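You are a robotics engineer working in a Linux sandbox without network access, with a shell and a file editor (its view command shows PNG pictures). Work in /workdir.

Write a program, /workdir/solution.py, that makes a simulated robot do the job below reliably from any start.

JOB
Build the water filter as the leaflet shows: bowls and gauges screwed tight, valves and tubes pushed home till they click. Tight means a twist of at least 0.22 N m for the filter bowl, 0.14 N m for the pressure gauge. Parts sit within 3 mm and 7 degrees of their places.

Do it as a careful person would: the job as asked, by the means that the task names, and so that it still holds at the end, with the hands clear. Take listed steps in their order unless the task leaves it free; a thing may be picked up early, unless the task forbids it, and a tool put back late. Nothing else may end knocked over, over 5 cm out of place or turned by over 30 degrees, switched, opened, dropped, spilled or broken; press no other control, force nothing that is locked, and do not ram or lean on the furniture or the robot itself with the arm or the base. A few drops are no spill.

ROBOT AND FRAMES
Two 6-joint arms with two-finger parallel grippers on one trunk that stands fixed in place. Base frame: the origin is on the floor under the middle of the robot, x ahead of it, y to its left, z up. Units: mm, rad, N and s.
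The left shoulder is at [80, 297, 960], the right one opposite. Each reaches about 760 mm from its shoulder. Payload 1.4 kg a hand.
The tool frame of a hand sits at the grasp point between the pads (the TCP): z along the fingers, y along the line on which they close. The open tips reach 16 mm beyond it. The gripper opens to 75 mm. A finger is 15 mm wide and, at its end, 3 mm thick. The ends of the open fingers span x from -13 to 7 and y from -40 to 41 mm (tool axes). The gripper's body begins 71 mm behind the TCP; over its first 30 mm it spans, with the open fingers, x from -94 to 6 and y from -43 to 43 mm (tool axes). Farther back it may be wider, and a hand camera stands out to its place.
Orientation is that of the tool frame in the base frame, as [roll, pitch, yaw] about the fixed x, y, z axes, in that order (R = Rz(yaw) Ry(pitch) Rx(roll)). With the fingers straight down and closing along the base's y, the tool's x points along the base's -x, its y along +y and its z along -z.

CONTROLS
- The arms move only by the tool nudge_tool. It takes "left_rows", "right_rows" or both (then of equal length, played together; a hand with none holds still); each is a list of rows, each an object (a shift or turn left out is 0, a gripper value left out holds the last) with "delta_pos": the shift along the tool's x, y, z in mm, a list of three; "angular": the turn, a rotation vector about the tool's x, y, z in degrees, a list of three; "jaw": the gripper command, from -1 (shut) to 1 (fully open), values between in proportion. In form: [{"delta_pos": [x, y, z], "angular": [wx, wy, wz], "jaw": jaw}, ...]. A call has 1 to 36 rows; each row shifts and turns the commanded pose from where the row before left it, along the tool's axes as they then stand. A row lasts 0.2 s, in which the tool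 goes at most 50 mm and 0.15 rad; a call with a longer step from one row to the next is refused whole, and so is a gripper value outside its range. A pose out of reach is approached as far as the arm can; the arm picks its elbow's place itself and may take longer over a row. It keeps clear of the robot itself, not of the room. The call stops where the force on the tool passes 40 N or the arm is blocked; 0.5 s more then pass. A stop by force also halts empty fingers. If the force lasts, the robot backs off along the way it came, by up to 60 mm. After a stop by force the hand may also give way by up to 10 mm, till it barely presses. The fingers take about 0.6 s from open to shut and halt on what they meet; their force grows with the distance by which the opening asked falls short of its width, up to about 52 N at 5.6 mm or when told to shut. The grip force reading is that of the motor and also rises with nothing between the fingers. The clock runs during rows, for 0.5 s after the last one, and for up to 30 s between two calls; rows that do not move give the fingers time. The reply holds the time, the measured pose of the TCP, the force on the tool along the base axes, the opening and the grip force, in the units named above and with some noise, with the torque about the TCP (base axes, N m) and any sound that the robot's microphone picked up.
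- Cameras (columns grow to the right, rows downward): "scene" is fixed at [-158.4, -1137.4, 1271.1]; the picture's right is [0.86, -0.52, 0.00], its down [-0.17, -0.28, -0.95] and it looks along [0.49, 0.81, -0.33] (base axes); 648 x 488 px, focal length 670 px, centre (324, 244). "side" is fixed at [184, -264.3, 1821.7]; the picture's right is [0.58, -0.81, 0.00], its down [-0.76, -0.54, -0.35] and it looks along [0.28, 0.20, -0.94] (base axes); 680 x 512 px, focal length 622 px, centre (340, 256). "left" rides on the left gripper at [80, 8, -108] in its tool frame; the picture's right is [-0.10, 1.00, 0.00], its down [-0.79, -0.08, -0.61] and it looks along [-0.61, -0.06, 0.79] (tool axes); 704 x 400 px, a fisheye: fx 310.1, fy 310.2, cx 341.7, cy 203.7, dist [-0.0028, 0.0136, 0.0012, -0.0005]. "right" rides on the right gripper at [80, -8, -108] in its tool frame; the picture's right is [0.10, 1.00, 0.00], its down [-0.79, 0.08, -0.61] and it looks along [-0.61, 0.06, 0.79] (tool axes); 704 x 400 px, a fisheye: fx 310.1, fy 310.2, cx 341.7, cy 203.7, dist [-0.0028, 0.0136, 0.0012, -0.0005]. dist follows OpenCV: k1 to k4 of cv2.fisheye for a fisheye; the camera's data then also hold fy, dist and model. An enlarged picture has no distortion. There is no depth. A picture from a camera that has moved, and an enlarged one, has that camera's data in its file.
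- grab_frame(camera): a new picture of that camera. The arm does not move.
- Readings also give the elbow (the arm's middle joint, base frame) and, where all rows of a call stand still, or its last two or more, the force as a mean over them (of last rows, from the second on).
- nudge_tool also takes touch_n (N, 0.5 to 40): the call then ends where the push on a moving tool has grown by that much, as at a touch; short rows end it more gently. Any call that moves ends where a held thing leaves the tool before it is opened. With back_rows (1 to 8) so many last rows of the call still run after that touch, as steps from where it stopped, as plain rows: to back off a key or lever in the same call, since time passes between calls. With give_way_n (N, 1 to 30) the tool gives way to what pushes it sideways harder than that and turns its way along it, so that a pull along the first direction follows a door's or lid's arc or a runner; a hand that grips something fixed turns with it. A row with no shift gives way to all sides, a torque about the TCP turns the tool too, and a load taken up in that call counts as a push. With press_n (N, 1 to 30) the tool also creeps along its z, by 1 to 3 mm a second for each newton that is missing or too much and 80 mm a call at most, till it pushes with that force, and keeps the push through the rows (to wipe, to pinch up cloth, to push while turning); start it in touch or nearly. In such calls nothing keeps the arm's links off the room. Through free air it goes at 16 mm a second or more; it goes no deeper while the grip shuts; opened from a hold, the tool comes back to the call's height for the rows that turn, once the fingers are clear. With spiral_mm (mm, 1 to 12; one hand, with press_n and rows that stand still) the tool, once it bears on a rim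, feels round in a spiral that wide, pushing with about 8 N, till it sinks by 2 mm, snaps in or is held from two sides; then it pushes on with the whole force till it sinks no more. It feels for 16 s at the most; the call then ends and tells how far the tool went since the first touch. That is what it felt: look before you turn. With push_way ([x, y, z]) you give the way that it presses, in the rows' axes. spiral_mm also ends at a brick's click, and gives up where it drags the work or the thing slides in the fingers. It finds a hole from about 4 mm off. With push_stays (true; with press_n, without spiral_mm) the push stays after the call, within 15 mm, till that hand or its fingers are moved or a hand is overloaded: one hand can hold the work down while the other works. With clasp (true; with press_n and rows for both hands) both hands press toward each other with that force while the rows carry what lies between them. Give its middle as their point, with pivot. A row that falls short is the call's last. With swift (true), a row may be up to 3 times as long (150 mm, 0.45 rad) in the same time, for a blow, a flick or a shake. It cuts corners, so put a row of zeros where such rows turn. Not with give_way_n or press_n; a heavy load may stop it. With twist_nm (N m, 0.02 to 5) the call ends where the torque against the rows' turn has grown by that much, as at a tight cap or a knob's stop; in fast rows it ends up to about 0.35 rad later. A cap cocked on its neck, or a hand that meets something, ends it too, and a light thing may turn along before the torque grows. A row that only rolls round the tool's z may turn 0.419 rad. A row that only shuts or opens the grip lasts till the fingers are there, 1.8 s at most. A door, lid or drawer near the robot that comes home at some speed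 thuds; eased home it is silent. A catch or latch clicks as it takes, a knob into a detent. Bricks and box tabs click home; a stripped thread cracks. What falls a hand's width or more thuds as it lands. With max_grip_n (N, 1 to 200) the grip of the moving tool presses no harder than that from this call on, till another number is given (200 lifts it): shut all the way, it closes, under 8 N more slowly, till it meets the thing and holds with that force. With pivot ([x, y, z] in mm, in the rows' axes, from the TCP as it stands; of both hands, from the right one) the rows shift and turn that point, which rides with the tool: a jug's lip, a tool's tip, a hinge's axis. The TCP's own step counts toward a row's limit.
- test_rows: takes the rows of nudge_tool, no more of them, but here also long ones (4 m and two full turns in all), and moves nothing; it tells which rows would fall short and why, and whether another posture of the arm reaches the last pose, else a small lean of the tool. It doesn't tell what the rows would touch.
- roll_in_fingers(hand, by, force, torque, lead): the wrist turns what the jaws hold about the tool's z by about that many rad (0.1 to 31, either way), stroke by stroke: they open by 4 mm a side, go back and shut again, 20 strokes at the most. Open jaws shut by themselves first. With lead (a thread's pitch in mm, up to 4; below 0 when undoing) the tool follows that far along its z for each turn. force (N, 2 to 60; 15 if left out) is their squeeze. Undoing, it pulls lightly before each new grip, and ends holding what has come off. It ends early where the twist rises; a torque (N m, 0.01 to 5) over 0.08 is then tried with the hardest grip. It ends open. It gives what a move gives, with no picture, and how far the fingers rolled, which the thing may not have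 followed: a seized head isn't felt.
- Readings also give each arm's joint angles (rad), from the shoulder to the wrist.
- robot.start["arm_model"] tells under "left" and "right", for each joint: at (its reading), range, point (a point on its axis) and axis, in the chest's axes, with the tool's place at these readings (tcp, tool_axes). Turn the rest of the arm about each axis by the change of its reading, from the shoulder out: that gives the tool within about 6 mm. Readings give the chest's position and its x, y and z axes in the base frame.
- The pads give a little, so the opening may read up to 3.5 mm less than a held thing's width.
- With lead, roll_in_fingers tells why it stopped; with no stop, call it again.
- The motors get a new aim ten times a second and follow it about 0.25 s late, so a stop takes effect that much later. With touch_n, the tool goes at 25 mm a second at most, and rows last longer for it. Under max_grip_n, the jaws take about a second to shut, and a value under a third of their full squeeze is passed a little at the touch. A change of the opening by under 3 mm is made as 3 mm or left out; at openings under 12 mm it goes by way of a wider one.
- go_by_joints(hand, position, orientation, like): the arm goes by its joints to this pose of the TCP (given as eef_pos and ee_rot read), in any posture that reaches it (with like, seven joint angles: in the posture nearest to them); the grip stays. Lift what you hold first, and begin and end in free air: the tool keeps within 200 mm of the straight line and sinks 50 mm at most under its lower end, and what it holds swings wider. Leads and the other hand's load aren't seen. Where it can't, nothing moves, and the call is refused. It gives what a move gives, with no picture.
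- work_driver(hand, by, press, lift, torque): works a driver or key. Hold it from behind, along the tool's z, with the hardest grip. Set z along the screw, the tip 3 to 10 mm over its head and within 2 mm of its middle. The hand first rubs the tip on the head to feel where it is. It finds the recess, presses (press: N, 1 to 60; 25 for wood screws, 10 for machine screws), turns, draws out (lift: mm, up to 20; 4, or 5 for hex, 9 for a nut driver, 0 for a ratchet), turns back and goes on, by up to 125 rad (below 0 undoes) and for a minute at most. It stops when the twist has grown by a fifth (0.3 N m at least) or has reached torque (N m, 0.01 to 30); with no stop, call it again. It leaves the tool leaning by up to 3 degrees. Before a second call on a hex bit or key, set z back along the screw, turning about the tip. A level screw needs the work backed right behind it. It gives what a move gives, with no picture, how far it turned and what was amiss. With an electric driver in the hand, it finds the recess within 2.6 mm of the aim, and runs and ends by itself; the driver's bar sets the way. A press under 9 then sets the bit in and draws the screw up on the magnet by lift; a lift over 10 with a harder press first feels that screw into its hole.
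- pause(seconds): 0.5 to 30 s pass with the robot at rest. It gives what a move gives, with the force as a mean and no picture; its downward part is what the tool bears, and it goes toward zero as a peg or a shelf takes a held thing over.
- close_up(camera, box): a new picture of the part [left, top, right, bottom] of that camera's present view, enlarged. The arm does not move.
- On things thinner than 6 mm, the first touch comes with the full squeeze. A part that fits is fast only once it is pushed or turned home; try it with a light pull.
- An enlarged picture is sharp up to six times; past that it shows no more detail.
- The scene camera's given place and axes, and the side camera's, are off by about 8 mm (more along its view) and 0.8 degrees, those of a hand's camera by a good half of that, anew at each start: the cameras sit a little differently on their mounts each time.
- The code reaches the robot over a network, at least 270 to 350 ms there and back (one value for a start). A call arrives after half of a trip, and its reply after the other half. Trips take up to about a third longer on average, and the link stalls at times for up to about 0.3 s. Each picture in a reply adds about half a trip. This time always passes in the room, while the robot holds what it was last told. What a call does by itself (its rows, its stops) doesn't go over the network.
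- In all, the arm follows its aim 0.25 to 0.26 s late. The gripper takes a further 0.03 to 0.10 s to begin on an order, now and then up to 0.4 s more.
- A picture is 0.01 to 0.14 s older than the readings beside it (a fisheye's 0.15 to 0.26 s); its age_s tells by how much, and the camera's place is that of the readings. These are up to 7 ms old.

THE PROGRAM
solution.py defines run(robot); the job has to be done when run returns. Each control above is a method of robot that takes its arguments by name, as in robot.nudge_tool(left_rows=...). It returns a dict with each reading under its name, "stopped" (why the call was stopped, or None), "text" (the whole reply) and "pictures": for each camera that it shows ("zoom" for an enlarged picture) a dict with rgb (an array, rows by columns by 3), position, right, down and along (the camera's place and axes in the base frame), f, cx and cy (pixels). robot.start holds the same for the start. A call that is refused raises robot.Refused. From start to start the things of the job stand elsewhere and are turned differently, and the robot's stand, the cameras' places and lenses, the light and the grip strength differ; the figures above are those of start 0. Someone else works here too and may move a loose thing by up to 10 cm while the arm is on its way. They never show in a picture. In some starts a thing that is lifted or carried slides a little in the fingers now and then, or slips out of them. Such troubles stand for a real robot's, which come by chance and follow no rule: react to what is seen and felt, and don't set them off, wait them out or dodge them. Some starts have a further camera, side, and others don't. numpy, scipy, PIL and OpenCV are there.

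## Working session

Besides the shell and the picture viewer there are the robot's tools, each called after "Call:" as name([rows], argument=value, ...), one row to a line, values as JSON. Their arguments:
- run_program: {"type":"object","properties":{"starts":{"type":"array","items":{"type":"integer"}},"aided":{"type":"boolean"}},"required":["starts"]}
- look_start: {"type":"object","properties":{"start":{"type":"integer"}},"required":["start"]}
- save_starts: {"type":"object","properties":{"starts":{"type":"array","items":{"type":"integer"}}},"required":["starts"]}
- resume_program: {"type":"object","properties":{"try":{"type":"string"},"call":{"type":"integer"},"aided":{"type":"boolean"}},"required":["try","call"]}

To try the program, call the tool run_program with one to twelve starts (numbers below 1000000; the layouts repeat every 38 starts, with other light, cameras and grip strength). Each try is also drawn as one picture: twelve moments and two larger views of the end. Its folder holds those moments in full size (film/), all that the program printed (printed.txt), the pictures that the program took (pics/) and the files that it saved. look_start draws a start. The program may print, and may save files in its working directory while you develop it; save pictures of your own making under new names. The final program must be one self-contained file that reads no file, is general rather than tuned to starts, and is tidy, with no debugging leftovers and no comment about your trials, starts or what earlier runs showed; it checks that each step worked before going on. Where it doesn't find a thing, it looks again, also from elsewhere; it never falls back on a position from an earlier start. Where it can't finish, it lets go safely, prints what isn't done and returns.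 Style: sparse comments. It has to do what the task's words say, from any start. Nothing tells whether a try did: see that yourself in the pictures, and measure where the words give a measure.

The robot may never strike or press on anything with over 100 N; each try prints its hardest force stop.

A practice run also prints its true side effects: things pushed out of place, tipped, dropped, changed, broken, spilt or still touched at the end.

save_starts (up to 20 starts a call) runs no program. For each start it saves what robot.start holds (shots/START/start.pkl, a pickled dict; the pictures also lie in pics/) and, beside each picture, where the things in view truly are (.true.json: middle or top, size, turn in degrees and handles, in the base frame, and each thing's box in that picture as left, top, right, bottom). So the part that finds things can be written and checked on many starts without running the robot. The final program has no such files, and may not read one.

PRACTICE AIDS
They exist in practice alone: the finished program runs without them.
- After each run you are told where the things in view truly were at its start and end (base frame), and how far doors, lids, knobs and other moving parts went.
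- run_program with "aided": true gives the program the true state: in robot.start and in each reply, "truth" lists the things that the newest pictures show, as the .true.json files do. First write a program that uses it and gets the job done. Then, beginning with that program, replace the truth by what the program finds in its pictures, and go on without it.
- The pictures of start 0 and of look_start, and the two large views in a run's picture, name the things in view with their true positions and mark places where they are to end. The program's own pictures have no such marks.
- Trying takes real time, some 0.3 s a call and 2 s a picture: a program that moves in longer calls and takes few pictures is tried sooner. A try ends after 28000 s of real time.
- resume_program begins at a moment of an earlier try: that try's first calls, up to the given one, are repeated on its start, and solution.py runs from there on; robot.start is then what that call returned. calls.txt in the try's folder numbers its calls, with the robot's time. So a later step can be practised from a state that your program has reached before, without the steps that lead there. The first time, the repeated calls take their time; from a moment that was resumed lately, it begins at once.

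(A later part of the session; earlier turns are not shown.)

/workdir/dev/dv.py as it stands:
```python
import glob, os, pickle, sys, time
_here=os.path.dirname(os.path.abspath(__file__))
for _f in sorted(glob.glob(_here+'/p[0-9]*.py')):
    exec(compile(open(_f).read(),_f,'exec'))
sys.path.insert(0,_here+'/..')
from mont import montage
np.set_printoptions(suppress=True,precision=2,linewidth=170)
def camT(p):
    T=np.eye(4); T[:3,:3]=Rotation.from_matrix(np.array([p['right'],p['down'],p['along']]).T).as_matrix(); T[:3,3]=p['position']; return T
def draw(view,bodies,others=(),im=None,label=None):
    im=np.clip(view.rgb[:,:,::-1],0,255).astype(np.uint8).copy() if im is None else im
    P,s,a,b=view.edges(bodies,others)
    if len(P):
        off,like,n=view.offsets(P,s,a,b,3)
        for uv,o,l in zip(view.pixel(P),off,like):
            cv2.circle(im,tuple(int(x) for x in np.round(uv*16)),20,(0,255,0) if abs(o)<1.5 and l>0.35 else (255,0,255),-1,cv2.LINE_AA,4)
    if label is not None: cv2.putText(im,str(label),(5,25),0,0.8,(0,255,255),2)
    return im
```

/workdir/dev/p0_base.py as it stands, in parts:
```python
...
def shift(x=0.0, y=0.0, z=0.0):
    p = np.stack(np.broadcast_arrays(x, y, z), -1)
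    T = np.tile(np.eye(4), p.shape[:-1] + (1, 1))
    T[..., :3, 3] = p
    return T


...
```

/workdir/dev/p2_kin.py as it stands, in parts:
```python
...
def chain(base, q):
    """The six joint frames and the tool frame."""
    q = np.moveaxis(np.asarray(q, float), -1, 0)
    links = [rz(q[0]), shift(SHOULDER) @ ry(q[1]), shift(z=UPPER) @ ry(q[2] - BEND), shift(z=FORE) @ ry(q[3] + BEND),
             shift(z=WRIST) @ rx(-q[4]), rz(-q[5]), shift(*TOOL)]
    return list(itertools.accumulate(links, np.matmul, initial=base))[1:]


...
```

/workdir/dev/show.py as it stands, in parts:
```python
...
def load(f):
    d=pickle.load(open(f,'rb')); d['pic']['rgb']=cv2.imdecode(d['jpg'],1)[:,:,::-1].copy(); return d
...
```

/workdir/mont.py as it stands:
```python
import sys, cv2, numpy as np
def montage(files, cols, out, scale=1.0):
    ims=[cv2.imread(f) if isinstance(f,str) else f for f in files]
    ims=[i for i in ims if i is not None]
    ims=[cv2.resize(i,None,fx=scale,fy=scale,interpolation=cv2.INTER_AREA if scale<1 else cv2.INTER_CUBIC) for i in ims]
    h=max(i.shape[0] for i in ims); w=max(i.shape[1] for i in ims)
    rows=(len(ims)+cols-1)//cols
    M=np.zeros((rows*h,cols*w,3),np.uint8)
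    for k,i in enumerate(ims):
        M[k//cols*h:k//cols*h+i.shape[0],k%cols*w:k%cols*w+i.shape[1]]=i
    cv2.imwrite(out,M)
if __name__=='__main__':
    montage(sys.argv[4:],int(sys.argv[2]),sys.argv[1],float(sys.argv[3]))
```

```bash
cd /workdir; cut -c1-520 runs/020_start38/log.txt; cd dev; cat > k1.py <<'EOF'
from dv import *
rec=pickle.load(open('/workdir/runs/020_start38/comp.pkl','rb')); base=shift(60,300,960)
def jac(q):
    F=chain(base,q); p=F[-1][:3,3]
    return np.array([np.r_[np.cross(f[:3,:3]@a,p-f[:3,3])/1000,f[:3,:3]@a] for f,a in zip(F,AXES)]).T
r0=rec[0]; print(r0['q']/DEG)
for r in rec[1:]:
    j,m=r['tag']; tau=jac(r['q']).T@np.r_[r['F'],r['M']]
    if m in (1,3,-1,-3): print(j,f'{m:2d}','dq',((r['q']-r0['q'])/DEG).round(2),'err',((r['cmd']-r['q'])/DEG).round(2),'tau',tau.round(2),'F',np.round(r['F'],0))
E=np.array([r['cmd']-r['q'] for r in rec]); Tau=np.array([jac(r['q']).T@np.r_[r['F'],r['M']] for r in rec])
for j in range(6):
    k,c=np.polyfit(E[:,j],Tau[:,j],1); print(j,'K',round(k,1),'c',round(c,2),'res',np.std(Tau[:,j]-k*E[:,j]-c).round(3))
EOF
python k1.py
```

```text
[  84     9s] {'left_eef_pos': [570.7, 60.6, 799.0], 'left_ee_rot': [-3.054, 0.676, 2.842], 'left_contact_force': [-2.6, 1.3, 1.5], 'left_torque': [-0.02, 0.05, 0.03], 'left_finger_gap': 60.0, 'left_grasp_force': 0.0, 'left_joint angles': [0.429, 0.876, 0.0, 1.412, 0.175, 1.566, 0.101], 'left_elbow': [263.0, 207.0, 1129.0], "left joints allow a turn about the tool's z of": [2.094, -1.92]}
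[  86    11s]    grip F [-7.1  1.2  1.2] M [ 0.06 -0.25  0.23] gap 41.8 grip 52.1
[-24.59  50.17  80.93   9.93  -0.01   5.79]
0  1 dq [ 0.11 -0.02  0.06 -0.04 -0.03 -0.04] err [ 0.29  0.09 -0.14 -0.36  0.45 -0.35] tau [-2.13  0.39  1.64  1.07 -0.1   0.09] F [-8. -1.  1.]
0  3 dq [ 0.44  0.02 -0.11  0.18 -0.26 -0.02] err [ 0.76  0.05  0.03 -0.58  0.68 -0.37] tau [-4.52  1.3   2.41  1.39 -0.1   0.07] F [-10.  -5.  -1.]
0  1 dq [ 0.12 -0.01 -0.16  0.25 -0.21  0.05] err [ 0.28  0.08  0.09 -0.66  0.63 -0.44] tau [-1.17 -1.89 -2.31 -1.19 -0.33  0.11] F [ 4. -4.  2.]
0 -1 dq [-0.31 -0.03 -0.02  0.03 -0.25 -0.03] err [-0.09  0.1  -0.05 -0.44  0.67 -0.36] tau [ 0.93 -2.29 -2.57 -1.14 -0.19  0.15] F [ 6. -1.  3.]
0 -3 dq [-0.59  0.11 -0.39  0.48 -0.17  0.12] err [-0.61 -0.04  0.32 -0.89  0.59 -0.51] tau [ 4.82 -2.06 -2.11 -0.88  0.13  0.05] F [8. 7. 3.]
0 -1 dq [-0.3   0.11 -0.36  0.45 -0.21  0.08] err [-0.1  -0.04  0.28 -0.86  0.63 -0.46] tau [ 0.18 -2.5  -2.48 -1.08 -0.21  0.17] F [ 4. -2.  4.]
1  1 dq [-0.07  0.17 -0.24  0.28 -0.2   0.08] err [ 0.07  0.3   0.17 -0.68  0.62 -0.46] tau [ 0.28 -1.21  0.95  0.96  0.05  0.09] F [-7.  4.  4.]
1  3 dq [ 0.09  0.62 -0.87  0.97 -0.25  0.12] err [-0.09  0.65  0.8  -1.38  0.67 -0.51] tau [-0.43 -4.2   0.41  1.36 -0.01  0.17] F [-13.   5.  11.]
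1  1 dq [ 0.06  0.37 -0.72  0.84 -0.21  0.13] err [-0.06  0.1   0.64 -1.24  0.63 -0.52] tau [-0.04 -2.52 -1.34 -0.29  0.07  0.07] F [-1.  0.  5.]
1 -1 dq [ 0.02  0.06 -0.53  0.67 -0.23  0.05] err [-0.02 -0.39  0.45 -1.07  0.65 -0.44] tau [-0.24  0.17 -1.69 -1.23 -0.08  0.1 ] F [ 7. -4. -2.]
1 -3 dq [ 0.03 -0.14 -0.52  0.73 -0.26  0.12] err [-0.03 -0.99  0.44 -1.14  0.68 -0.51] tau [-0.28  4.39  1.5  -0.25  0.04  0.14] F [  4.  -3. -10.]
1 -1 dq [ 0.07  0.11 -0.65  0.84 -0.31  0.11] err [-0.07 -0.44  0.58 -1.25  0.73 -0.5 ] tau [ 0.01  3.25  3.35  1.69 -0.02  0.08] F [-5.  2. -4.]
2  1 dq [ 0.07  0.27 -0.57  0.66 -0.32  0.11] err [-0.07 -0.2   1.   -1.07  0.74 -0.5 ] tau [-0.17 -0.83  1.03  0.96 -0.03  0.1 ] F [-7.  2.  3.]
2  3 dq [-0.03 -0.2   0.94 -1.06 -0.37 -0.09] err [ 0.03  0.27  0.49  0.65  0.79 -0.3 ] tau [ 0.09 -2.9  -0.16  0.55 -0.04  0.05] F [-7.  3.  7.]
2  1 dq [ 0.05  0.09 -0.03  0.02 -0.28  0.1 ] err [-0.05 -0.02  0.46 -0.42  0.7  -0.49] tau [ 0.12 -1.93 -0.81  0.02  0.03  0.1 ] F [-1.  1.  4.]
2 -1 dq [-0.09  0.28 -0.89  1.09 -0.23  0.25] err [ 0.09 -0.21  0.32 -1.5   0.65 -0.64] tau [-0.17  0.34  1.32  0.91 -0.05  0.24] F [-5.  2.  1.]
2 -3 dq [-0.02  0.44 -1.48  1.74 -0.23  0.3 ] err [ 0.02 -0.37 -0.1  -2.14  0.65 -0.69] tau [-0.18  3.04  4.07  2.15 -0.02  0.13] F [-10.   4.  -3.]
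2 -1 dq [ 0.03  0.42 -1.22  1.51 -0.26  0.26] err [-0.03 -0.35  0.65 -1.91  0.68 -0.65] tau [-0.71 -0.59 -0.66 -0.28 -0.18  0.12] F [ 1. -2.  1.]
3  1 dq [ 0.12  0.25 -0.52  0.69 -0.34  0.16] err [-0.12 -0.18  0.45  0.41  0.76 -0.55] tau [ 0.08 -1.99 -1.16 -0.38  0.13  0.13] F [-0.  0.  4.]
3  3 dq [-0.    0.2  -0.59  0.99 -0.3   0.19] err [ 0.   -0.13  0.52  3.11  0.72 -0.58] tau [ 0.09 -0.72 -1.17 -0.79 -0.    0.1 ] F [ 3. -1.  0.]
3  1 dq [ 0.01  0.31 -0.65  0.83 -0.23  0.17] err [-0.01 -0.24  0.58  0.27  0.65 -0.56] tau [ 0.15 -2.12 -1.03 -0.21 -0.08  0.14] F [-1.  1.  4.]
3 -1 dq [ 0.01  0.27 -0.62  0.64 -0.26  0.24] err [-0.01 -0.2   0.54 -2.55  0.68 -0.63] tau [-0.44 -1.43  0.04  0.46 -0.19  0.18] F [-4.  1.  4.]
3 -3 dq [ 0.08  0.37 -0.87  0.8  -0.27  0.24] err [-0.08 -0.3   0.8  -5.71  0.69 -0.63] tau [ 0.05 -2.45 -0.87  0.2  -0.02  0.17] F [-2.  1.  6.]
3 -1 dq [ 0.13  0.42 -1.02  1.06 -0.32  0.21] err [-0.13 -0.35  0.94 -2.97  0.74 -0.6 ] tau [-0.28 -2.37 -0.83 -0.02 -0.07  0.14] F [-3.  1.  5.]
4  1 dq [ 0.14  0.3  -0.73  0.93 -0.12  0.25] err [-0.14 -0.23  0.66 -1.33  2.04 -0.63] tau [-0.88 -2.3  -1.29 -0.3  -0.43  0.17] F [-1. -1.  5.]
4  3 dq [ 0.14  0.3  -0.83  1.15  0.    0.21] err [-0.14 -0.23  0.76 -1.56  4.92 -0.6 ] tau [-0.18 -1.96 -0.79 -0.02 -0.74  0.18] F [-2.  1.  4.]
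4  1 dq [ 0.1   0.29 -0.8   1.   -0.16  0.19] err [-0.1  -0.22  0.73 -1.4   2.08 -0.58] tau [-0.35 -2.11 -2.21 -1.01 -0.34  0.23] F [ 4. -2.  3.]
4 -1 dq [-0.07  0.33 -0.85  0.96 -0.53  0.23] err [ 0.07 -0.26  0.78 -1.37 -0.55 -0.62] tau [ 0.11 -1.76 -1.56 -0.57  0.19  0.15] F [ 2. -1.  3.]
4 -3 dq [-0.03  0.27 -0.81  0.97 -0.78  0.2 ] err [ 0.03 -0.2   0.74 -1.37 -3.3  -0.59] tau [ 0.11 -2.13 -1.8  -0.79  0.73  0.11] F [ 2. -2.  3.]
4 -1 dq [ 0.06  0.2  -0.62  0.75 -0.52  0.21] err [-0.06 -0.13  0.55 -1.16 -0.56 -0.6 ] tau [ 0.38 -1.34 -1.3  -0.6   0.4   0.1 ] F [ 2. -1.  2.]
5  1 dq [ 0.03  0.22 -0.55  0.6  -0.4   0.36] err [-0.03 -0.15  0.47 -1.01  0.82  1.25] tau [-0.3  -0.09  1.29  0.86 -0.06 -0.19] F [-6.  2.  1.]
5  3 dq [ 0.06  0.19 -0.45  0.51 -0.4   0.56] err [-0.06 -0.12  0.38 -0.92  0.82  5.05] tau [-0.08  0.63  2.55  1.75 -0.01 -0.82] F [-8.  5.  1.]
5  1 dq [ 0.02  0.11 -0.29  0.34 -0.38  0.36] err [-0.02 -0.04  0.22 -0.74  0.8   1.25] tau [-0.12  0.25  1.49  1.01 -0.08 -0.19] F [-6.  3.  1.]
5 -1 dq [ 0.06  0.08 -0.23  0.28 -0.41  0.1 ] err [-0.06 -0.01  0.16 -0.68  0.83 -2.49] tau [-0.17 -2.13 -2.3  -1.03 -0.1   0.48] F [ 4. -3.  3.]
5 -3 dq [-0.06  0.22 -0.56  0.66 -0.29 -0.01] err [ 0.06 -0.15  0.49 -1.06  0.71 -6.38] tau [ 0.17 -3.15 -2.68 -1.11 -0.06  1.12] F [ 3. -3.  5.]
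5 -1 dq [ 0.05  0.25 -0.56  0.61 -0.42  0.12] err [-0.05 -0.17  0.49 -1.01  0.84 -2.51] tau [-0.02 -0.8   1.04  0.8   0.01  0.48] F [-7.  2.  3.]
0 K -328.2 c -0.2 res 0.583
1 K -254.5 c -1.58 res 1.473
2 K -1.0 c -0.23 res 1.932
3 K -10.2 c -0.06 res 1.016
4 K -11.2 c 0.1 res 0.109
5 K -9.7 c 0.04 res 0.039
```

```bash
cd /workdir; ls; ls dev; wc -l dev/*.py; cat solution.py; ls runs | tail -20
```

```text
__pycache__
dev
lm.py
mont.py
pics
runs
shots
solution.py
start0
tab.py
__pycache__
a1.py
ba0.py
ba1.py
ba2.py
c1.py
cams006.pkl
dv.py
e1.py
e2.py
ev.py
f1.py
f2.py
g3.py
g4.py
g5.py
geo.py
hooks.py
k1.py
kc.py
kc2.py
kc_fn.py
kin0.py
p0_base.py
p1_vision.py
p2_kin.py
p3_things.py
p4_arm.py
p5_bench.py
p6_plan.py
p7_hand.py
pl1.py
pl2.py
pl3.py
r1.py
r2.py
rec.py
show.py
v1.py
v2.py
wb.py
    21 dev/a1.py
    23 dev/ba0.py
    19 dev/ba1.py
    10 dev/ba2.py
    21 dev/c1.py
    18 dev/dv.py
     7 dev/e1.py
    36 dev/e2.py
    27 dev/ev.py
     8 dev/f1.py
    27 dev/f2.py
    42 dev/g3.py
    11 dev/g4.py
    25 dev/g5.py
    32 dev/geo.py
   114 dev/hooks.py
    12 dev/k1.py
    38 dev/kc.py
    35 dev/kc2.py
    15 dev/kc_fn.py
    76 dev/kin0.py
   102 dev/p0_base.py
   337 dev/p1_vision.py
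    55 dev/p2_kin.py
   150 dev/p3_things.py
   204 dev/p4_arm.py
   315 dev/p5_bench.py
   147 dev/p6_plan.py
    85 dev/p7_hand.py
    30 dev/pl1.py
    16 dev/pl2.py
     6 dev/pl3.py
    18 dev/r1.py
    14 dev/r2.py
    10 dev/rec.py
    22 dev/show.py
    11 dev/v1.py
    22 dev/v2.py
    12 dev/wb.py
  2173 total
import sys
sys.path.insert(0,'/workdir/dev')
from hooks import *
def run(robot):
    b=resume(robot,'012_start38'); S.quiet=True; arm=b.arms[0]; rec=[]
    def note(tag):
        r=arm.reply; rec.append(dict(tag=tag,cmd=arm.command.copy(),q=arm.q.copy(),J=r['left_joint angles'],F=r['left_contact_force'],M=r['left_torque'],T=arm.T))
    try:
        b.use(arm); G=shift(*NECKS[0],42)@aim(-20*DEG,35*DEG)@shift(z=-6)
        b.travel(arm,arm.joints(G@shift(z=-45)),60); b.fix(arm,arm.look(corners(G[:3,3],80)),G[:3,3])
        arm.settle(G@shift(z=-15),2); arm.settle(G,1.5); say({k:v for k,v in arm.reply.items() if k.startswith('left')})
        arm.grip(200); c0=arm.command.copy(); note('start'); save(b)
        for j,size in enumerate((0.4,0.4,0.5,1.5,1.5,2.0)):
            for m in (1,2,3,1,-1,-2,-3,-1,0):
                s=np.zeros(6); s[j]=m*size*DEG
                if arm.play([c0+s]*4,free=False): c0=arm.command.copy()
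                note((j,m))
        arm.play([arm.command]*3,60); arm.line(arm.T@shift(z=-45))
    finally: pickle.dump(rec,open('comp.pkl','wb')); flush()
007_start38
008_start38
009_start38
010_start38
010_start40
011_start38
011_start39
011_start40
011_start41
012_start38
012_start39
012_start40
013_start38
014_start38
015_start38
016_start38
017_start38
018_start38
019_start38
020_start38
```

```bash
cd /workdir/dev; cat p0_base.py p1_vision.py
```

```text
"""Builds the water filter: gaskets, cartridges, bowls, gauges, valves, tubes. Units are mm, rad and N."""
import contextlib
import copy
import functools
import itertools

import cv2
import numpy as np
from scipy.spatial import ConvexHull
from scipy.spatial.transform import Rotation

DEG = np.pi / 180
X, Y, Z = np.eye(3)
BENCH_X, BENCH_Y = (-255, 295), (-550, 550)


class Trouble(Exception):
    """A step did not work out; the caller looks again and retries."""


# ---------------------------------------------------------------- poses

def unit(v):
    v = np.asarray(v, float)
    return v / np.maximum(np.linalg.norm(v, axis=-1, keepdims=True), 1e-12)


def norm(v):
    return np.linalg.norm(v, axis=-1)


def wrap(a):
    return (a + np.pi) % (2 * np.pi) - np.pi


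def shift(x=0.0, y=0.0, z=0.0):
    p = np.stack(np.broadcast_arrays(x, y, z), -1)
    T = np.tile(np.eye(4), p.shape[:-1] + (1, 1))
    T[..., :3, 3] = p
    return T


def turn(axis, a):
    a = np.asarray(a, float)
    i, j = (axis + 1) % 3, (axis + 2) % 3
    T = np.tile(np.eye(4), a.shape + (1, 1))
    T[..., i, i] = T[..., j, j] = np.cos(a)
    T[..., j, i], T[..., i, j] = np.sin(a), -np.sin(a)
    return T


def rx(a):
    return turn(0, a)


def ry(a):
    return turn(1, a)


def rz(a):
    return turn(2, a)


def inv(T):
    return np.linalg.inv(T)


def apply(T, p):
    return np.asarray(p, float) @ np.swapaxes(T[..., :3, :3], -1, -2) + (T[:3, 3] if T.ndim == 2 else T[..., None, :3, 3])


def motion(d, pivot=(0, 0, 0)):
    """The pose change of a shift d[:3] and a rotation vector d[3:] about the pivot."""
    T = np.tile(np.eye(4), d.shape[:-1] + (1, 1))
    T[..., :3, :3] = Rotation.from_rotvec(d[..., 3:]).as_matrix()
    T[..., :3, 3] = d[..., :3] + pivot - T[..., :3, :3] @ pivot
    return T


def between(A, B):
    """Shift and rotation vector, in outer axes, that take pose A to pose B."""
    turned = Rotation.from_matrix(B[..., :3, :3] @ np.swapaxes(A[..., :3, :3], -1, -2))
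    return np.concatenate([B[..., :3, 3] - A[..., :3, 3], turned.as_rotvec()], -1)


def moved(T, d):
    return motion(np.asarray(d, float), T[:3, 3]) @ T


def spread(mm, deg, axes=None):
    """Covariance of a pose change, from standard deviations along the given axes."""
    S = np.diag(np.r_[np.broadcast_to(mm, 3), np.broadcast_to(deg, 3) * DEG] ** 2.0)
    if axes is None:
        return S
    B = np.kron(np.eye(2), axes[:3, :3])
    return B @ S @ B.T


def grid(*axes):
    return [a.ravel() for a in np.meshgrid(*axes, indexing='ij')]


# ---------------------------------------------------------------- shapes

# log(red / green), log(blue / green), log(brightness)
PAINT = {k: np.array(v) for k, v in dict(
    white=(0, 0, 5.25), steel=(0, 0.02, 4.6), grey=(-0.01, 0.04, 4.9), dark=(0, 0, 3.5), bench=(0.2, -0.23, 4.55),
    wood=(0.16, -0.27, 4.9), blue=(-0.25, 0.45, 4.15), azure=(-0.42, 0.6, 4.35), red=(1.05, -0.15, 4.1),
    rubber=(0.82, -0.17, 4.4), green=(-0.66, -0.48, 3.9), copper=(0.53, -0.57, 4.25), brass=(0.2, -0.61, 4.6),
    glass=(-0.04, 0.08, 4.35), case=(0.04, -0.04, 4.3), paper=(0.03, -0.04, 4.8), any=(0.08, -0.09, 4.6)).items()}
WEIGHT, SHADE = np.array([1, 1, 0.25], np.float32), (0.1, -0.05)


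class Rod:
    """A cylinder or ring along z."""

    def __init__(self, r, z0, z1, paint, at=(0, 0), bore=0.0, seen=True):
        self.r, self.z0, self.z1, self.bore, self.seen = r, z0, z1, bore, seen
        self.at, self.paint = np.array([*at, 0.0]), PAINT[paint]
        self.middle, self.radius = self.at + Z * (z0 + z1) / 2, np.hypot(r, (z1 - z0) / 2)

    def hit(self, eye, rays):
        o = eye - self.at
        a = rays[:, 0] ** 2 + rays[:, 1] ** 2 + 1e-12
        mid = -(rays[:, :2] @ o[:2]) / a
        miss = o[:2] @ o[:2] - a * mid ** 2
        half = np.sqrt(np.maximum(self.r ** 2 - miss, 0) / a)
        ends = (np.array([[self.z0], [self.z1]]) - o[2]) / (rays[:, 2] + 1e-12)
        near, far = np.maximum(mid - half, ends.min(0)), np.minimum(mid + half, ends.max(0))
        if self.bore:
            half = np.sqrt(np.maximum(self.bore ** 2 - miss, 0) / a)
            near = np.where(abs(near - mid) < half, mid + half, near)
        return np.where((near < far) & (near > 0), near, np.inf)

    def outline(self, eye, step):
        """Points on edges that may show, with their tangents and outward directions."""
        parts = []
        for r, side in ((self.r, 1), (self.bore, -1)):
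            if r:
                a = np.linspace(0, 2 * np.pi, int(np.clip(6.3 * r / step, 16, 72)), endpoint=False)
                out = np.c_[np.cos(a), np.sin(a), 0 * a]
                parts += [np.c_[self.at + r * out + z * Z, np.cross(Z, out), side * out] for z in (self.z0, self.z1)]
        o, length = eye - self.at, self.z1 - self.z0
        if norm(o[:2]) > self.r and length > 3:
            n = int(np.clip(length / step, 4, 30))
            z = self.z0 + (np.arange(n)[:, None] + 0.5) / n * length
            for side in (1, -1):
                a = np.arctan2(o[1], o[0]) + side * np.arccos(self.r / norm(o[:2]))
                out = np.array([np.cos(a), np.sin(a), 0])
                parts.append(np.c_[self.at + self.r * out + z * Z, np.tile(np.r_[Z, out], (n, 1))])
        return np.vstack(parts)

    def gap(self, p):
        a = np.hypot(p[..., 0] - self.at[0], p[..., 1] - self.at[1]) - self.r
        b = np.maximum(self.z0 - p[..., 2], p[..., 2] - self.z1)
        return np.hypot(np.maximum(a, 0), np.maximum(b, 0)) + np.minimum(np.maximum(a, b), 0)


class Block:
    """A convex solid given by its corners."""

    def __init__(self, corners, paint, seen=True):
        c = self.corners = np.array(corners, float)
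        hull = ConvexHull(c)
        self.planes = np.unique(hull.equations.round(5), axis=0)
        self.paint, self.seen, self.edges = PAINT[paint], seen, []
        self.middle = c.mean(0)
        self.radius = norm(c - self.middle).max()
        for i, others in enumerate(hull.neighbors):
            for k, j in enumerate(others):
                m, n = hull.equations[[i, j], :3]
                if i < j and m @ n < 0.9999:
                    self.edges.append((*c[np.delete(hull.simplices[i], k)], m, n))

    def hit(self, eye, rays):
        rate = rays @ self.planes[:, :3].T + 1e-12
        t = -(self.planes @ np.r_[eye, 1]) / rate
        near, far = np.where(rate < 0, t, -np.inf).max(1), np.where(rate > 0, t, np.inf).min(1)
        return np.where((near < far) & (near > 0), near, np.inf)

    def outline(self, eye, step):
        parts = [np.zeros((0, 9))]
        for a, b, m, n in self.edges:
            if ((eye - a) @ m) * ((eye - a) @ n) < 0:
                k = int(np.clip(norm(b - a) / step, 2, 40))
                u = (np.arange(k)[:, None] + 0.5) / k
                parts.append(np.c_[a + u * (b - a), np.tile(np.r_[unit(b - a), m + n], (k, 1))])
        return np.vstack(parts)

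    def gap(self, p):
        return (p @ self.planes[:, :3].T + self.planes[:, 3]).max(-1)


def box(x, y, z, paint, seen=True):
    return Block(list(itertools.product(x, y, z)), paint, seen)


class Body:
    """Solids that share one pose; the hull is what must not be touched."""

    def __init__(self, solids, T=None, hull=None):
        self.solids, self.T, self.hull = solids, T, hull or solids
        self.middle = np.mean([s.middle for s in self.hull], 0)
        self.radius = max(norm(s.middle - self.middle) + s.radius for s in self.hull)

    def at(self, T):
        return Body(self.solids, T, self.hull)

    @property
    def centre(self):
        return apply(self.T, self.middle)

    def gap(self, points):
        p = apply(inv(self.T), points)
        return np.min([s.gap(p) for s in self.hull], 0)


def cast(eye, rays, bodies, ground='bench'):
    """Distance and paint of what each ray meets first, and whether it passes through glass."""
    depth = np.where(rays[:, 2] < 0, (-5 - eye[2]) / np.minimum(rays[:, 2], -1e-6), 1e6)
    end = eye + rays * depth[:, None]
    inside = (end[:, :1] > BENCH_X[0]) & (end[:, :1] < BENCH_X[1]) & (abs(end[:, 1:2]) < BENCH_Y[1])
    paint, glass, depth = np.where(inside, PAINT[ground], PAINT['any']), np.full(len(rays), np.inf), depth + 30
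    for body in bodies:
        v = body.centre - eye
        some = np.flatnonzero(v @ v - (rays @ v) ** 2 < body.radius ** 2)
        if len(some):
            o, d = apply(inv(body.T), eye), rays[some] @ body.T[:3, :3]
            for solid in body.solids:
                t = solid.hit(o, d)
                if solid.paint is PAINT['glass']:
                    glass[some] = np.minimum(glass[some], t)
                else:
                    nearer = t < depth[some]
                    depth[some[nearer]], paint[some[nearer]] = t[nearer], solid.paint
    return depth, paint, glass < depth


# ---------------------------------------------------------------- seeing

def tint(rgb):
    v = np.log(rgb + np.float32(8))
    return np.stack([v[..., 0] - v[..., 1], v[..., 2] - v[..., 1], (v[..., 0] + v[..., 1] + v[..., 2]) / 3], -1)


def sample(image, uv):
    uv = np.ascontiguousarray(uv, np.float32)
    return cv2.remap(image, uv, None, cv2.INTER_LINEAR, borderMode=cv2.BORDER_REPLICATE)


def hue_miss(seen, paint):
    """Squared distance of tints from a paint, whose colour fades in the shade."""
    fade = np.clip(paint[..., 2] - seen[..., 2], 0, 0.65)
    return sum((seen[..., k] - paint[..., k] - fade * (SHADE[k] - paint[..., k])) ** 2 for k in (0, 1))


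def likeness(inner, outer, paint, behind):
    """How well (0 to 1) the tints on both sides of an edge fit the expected ones."""
    want, got = ((paint - behind) * WEIGHT).astype(np.float32), (inner - outer) * WEIGHT
    along = np.einsum('...i,...i->...', got, want)
    size = np.sqrt(np.einsum('...i,...i->...', got, got)) + 1e-6
    full, slack = norm(want), (0.14 + 0.3 * norm(paint[..., :2])) ** 2
    return np.clip(along / (full * size), 0, 1) * np.minimum(size / (0.55 * full), 1) * np.exp(-hue_miss(inner, paint) / (2 * slack))


def closeness(seen, paint):
    """How well (0 to 1) tints suit a paint."""
    slack = 0.09 + 0.25 * norm(paint[..., :2])
    return np.exp(-hue_miss(seen, paint) / (2 * slack ** 2) - (seen[..., 2] - paint[..., 2]) ** 2 / 0.9).astype(np.float32)


class Fit:
    """A pose change about a pivot, the share and number of edge points that agree, and its information."""

    def __init__(self, step=np.zeros(6), share=0.0, count=0, info=np.zeros((6, 6)), pull=np.zeros(6)):
        self.step, self.share, self.count, self.info, self.pull = step, share, count, info, pull
        self.strain = step @ (pull - info @ step)


class View:
    """An undistorted picture and the pose of its camera."""

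    def __init__(self, picture, T, balance=1.0, ground='bench'):
        self.ground = ground
        self.f, self.centre, self.T = picture['f'], np.array([picture['cx'], picture['cy']]), T
        self.rgb, self.balance = cv2.GaussianBlur(picture['rgb'].astype(np.float32), (0, 0), 0.8), 1.0
        self.size = np.array(self.rgb.shape[1::-1])
        self.recolour(balance)

    def recolour(self, gains):
        self.rgb, self.balance = self.rgb * np.float32(gains), self.balance * gains
        self.tint = tint(self.rgb)

    def pixel(self, points):
        p = apply(inv(self.T), points)
        return self.centre + self.f * p[..., :2] / np.maximum(p[..., 2:], 1.0)

    def shows(self, uv, border=4):
        return np.all((uv > border) & (uv < self.size - 1 - border), -1)

    def rays(self, uv):
        d = (np.asarray(uv, float) - self.centre) / self.f
        return unit(np.concatenate([d, np.ones_like(d[..., :1])], -1) @ self.T[:3, :3].T)

    def on_level(self, uv, z):
        d = self.rays(uv)
        return self.T[:3, 3] + d * (z - self.T[2, 3]) / np.minimum(d[..., 2:], -1e-3)

    def edges(self, bodies, others, spacing=6):
        """The bodies' visible edges: points, outward directions, their paint and the paint behind."""
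        eye, rows = self.T[:3, 3], [np.zeros((0, 12))]
        for body in bodies:
            o, R = apply(inv(body.T), eye), body.T[:3, :3]
            for solid in body.solids:
                if solid.seen:
                    e = solid.outline(o, spacing * norm(o - solid.middle) / self.f)
                    rows.append(np.c_[apply(body.T, e[:, :3]), e[:, 3:6] @ R.T, e[:, 6:] @ R.T,
                                      np.tile(solid.paint, (len(e), 1))])
        rows = np.vstack(rows)
        points, tangent, out, paint = np.split(rows[self.shows(self.pixel(rows[:, :3]))], 4, 1)
        far = norm(points - eye)
        side = unit(np.cross(points - eye, tangent))
        side *= np.sign(np.sum(side * out, 1))[:, None]
        beside = points + side * np.maximum(0.5, 1.5 * far / self.f)[:, None]
        rays = unit(np.vstack([beside, points - 0.002 * side]) - eye)
        depth, behind, veiled = cast(eye, rays, [*bodies, *others], self.ground)
        depth, behind, veiled = depth.reshape(2, -1), behind[:len(points)], veiled.reshape(2, -1, 1)
        behind = np.where(veiled[0], 0.3 * behind + 0.7 * PAINT['glass'], behind)
        keep = (depth[0] > far - 4) & (depth[1] > far - 3) & ~veiled[1, :, 0] & (norm((paint - behind) * WEIGHT) > 0.2)
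        return points[keep], side[keep], paint[keep], behind[keep]

    def flow(self, points, pivot):
        """Pixel motion of points for small pose changes about the pivot."""
        R = self.T[:3, :3]
        p = (points - self.T[:3, 3]) @ R
        A = (R.T[:2] - p[:, :2, None] / p[:, 2, None, None] * R.T[2]) * (self.f / p[:, 2, None, None])
        return np.concatenate([A, np.cross((points - pivot)[:, None], A)], 2)

    def match(self, uv, normal, paint, behind, width):
        inner, outer = sample(self.tint, uv - width * normal), sample(self.tint, uv + width * normal)
        return likeness(inner, outer, paint, behind) * self.shows(uv, 1)

    def search(self, bodies, others, pivot, prior):
        """A coarse pose change, found by sampling the prior and narrowing down."""
        points, side, paint, behind = self.edges(bodies, others)
        if len(points) < 10:
            return np.zeros(6)
        rng = np.random.default_rng(0)
        some = rng.permutation(len(points))[:160]
        points, side, paint, behind = points[some], side[some], paint[some], behind[some]
        uv, J = self.pixel(points), self.flow(points, pivot)
        normal = unit(self.pixel(points + 0.1 * side) - uv)
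        root = np.linalg.cholesky(prior + 1e-12 * np.eye(6))
        reach = np.sqrt(np.mean(np.sum((J @ root) ** 2, 2)))
        best, scale, count = np.zeros((1, 6)), 1.2, 2500
        while True:
            tries = np.vstack([best, best[rng.integers(len(best), size=count)]
                               + scale * rng.standard_normal((count, 6)) @ root.T])
            at = uv + (tries @ J.reshape(-1, 6).T).reshape(len(tries), -1, 2)
            score = self.match(at, normal, paint, behind, np.clip(0.4 * reach * scale, 2.5, 10)).mean(1)
            score -= 0.002 * np.sum(np.linalg.solve(root, tries.T) ** 2, 0)
            best, scale, count = tries[np.argsort(-score)[:12]], scale * 0.55, 600
            if reach * scale < 1.5:
                return best[0]

    def offsets(self, points, side, paint, behind, reach):
        """How far (pixels, outward) the picture's edges lie from the expected ones, and how alike they are."""
        uv = self.pixel(points)
        normal = unit(self.pixel(points + 0.1 * side) - uv)
        s = np.arange(-reach - 4, reach + 4.1)
        line, along = uv[:, None] + s[:, None] * normal[:, None], normal[:, None, ::-1] * [1, -1]
        rgb = sum(sample(self.rgb, line + k * along) for k in (-1, 0, 1)) / 3
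        t = tint(rgb)
        like = likeness(t[:, 1:-7], t[:, 7:-1], paint[:, None], behind[:, None])
        slope = rgb[:, 2:] - rgb[:, :-2]
        sharp = norm((t[:, 5:-3] - t[:, 3:-5]) * WEIGHT)
        k = np.argmax(like ** 2 * np.sqrt(sharp) * np.exp(-0.5 * (s[4:-4] / reach) ** 2), 1)
        i = np.arange(len(k))
        near = k[:, None] + np.arange(7)
        rise = np.einsum('nkc,nc->nk', slope[i[:, None], near], rgb[i, k + 7] - rgb[i, k + 1])
        rise = np.maximum(rise - 0.35 * rise.max(1, keepdims=True), 0) + 1e-9
        return np.sum(rise * s[near + 1], 1) / rise.sum(1), like[i, k], normal

    def agreement(self, body, others):
        """How many of the body's edge points should show, and how many do."""
        edges = self.edges([body], others, 3)
        if len(edges[0]) == 0:
            return 0, 0.0
        off, like, _ = self.offsets(*edges, 4)
        return len(off), np.sum(np.minimum(2 * like, 1) * np.exp(-off ** 2 / 6))

    def cover(self, body, others):
        """What share of the body is in view, and how well the colours there suit it."""
        eye, u = self.T[:3, 3], np.linspace(-1, 1, 44)
        ahead = unit(body.centre - eye)
        side = unit(np.cross(ahead, self.T[:3, 1]))
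        points = body.centre + body.radius * np.c_[*grid(u, u)] @ [side, np.cross(ahead, side)]
        rays, uv = unit(points - eye), self.pixel(points)
        (own, paint, glass), bare = cast(eye, rays, [body]), cast(eye, rays, [])[0]
        depth, _, veiled = cast(eye, rays, others)
        whole = (own < bare) & ~glass
        shown = whole & (own < depth + 3) & ~veiled & self.shows(uv)
        if shown.sum() < 10:
            return 0.0, 0.0
        return shown.sum() / whole.sum(), np.minimum(1.5 * closeness(sample(self.tint, uv[None, shown])[0], paint[shown]), 1).mean()

    def unexplained(self, bodies):
        """Where (0 to 1) the picture shows something else than these bodies."""
        seen = self.tint[2::4, 2::4]
        v, u = grid(*(2 + 4.0 * np.arange(n) for n in seen.shape[:2]))
        eye, rays = self.T[:3, 3], self.rays(np.c_[u, v])
        depth, paint, _ = cast(eye, rays, bodies)
        known = (depth < cast(eye, rays, [])[0]) * np.minimum(2 * closeness(seen.reshape(-1, 3), paint), 1)
        return cv2.resize(1 - cv2.dilate(known.reshape(seen.shape[:2]), np.ones((3, 3))), tuple(self.size))

    def fit(self, bodies, others, pivot, prior):
        """The common pose change that lays the bodies' edges onto the picture's."""
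        d = self.search(bodies, others, pivot, prior)
        stiff = inv(prior + 1e-12 * np.eye(6))
        for reach in (9, 6, 4, 3):
            change = motion(d, pivot)
            points, side, paint, behind = self.edges([b.at(change @ b.T) for b in bodies], others)
            if len(points) < 10:
                return Fit()
            off, like, normal = self.offsets(points, side, paint, behind, reach)
            J = np.einsum('ni,nij->nj', normal, self.flow(points, pivot + d[:3]))
            step, swell = np.zeros(6), 0.0
            for soft in np.maximum(reach * np.array([0.6, 0.4, 0.25, 0.2]), 0.7):
                w = (like > 0.25) * like / (1 + ((off - J @ step - swell) / soft) ** 2) ** 2 / 2.0
                # all edges may also seem a little swollen or shrunk
                share = w / (w.sum() + 1 / 0.3 ** 2)
                A = w[:, None] * J - np.outer(share, w @ J)
                step = np.linalg.solve(A.T @ J + stiff, A.T @ off - stiff @ d)
                swell = share @ (off - J @ step)
            d = d + step
        good = (abs(off - J @ step - swell) < 1.3 + self.f / 1500) & (like > 0.35)
        return Fit(d, good.mean(), int(good.sum()), A.T @ J, (A.T @ J + stiff) @ d)
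```

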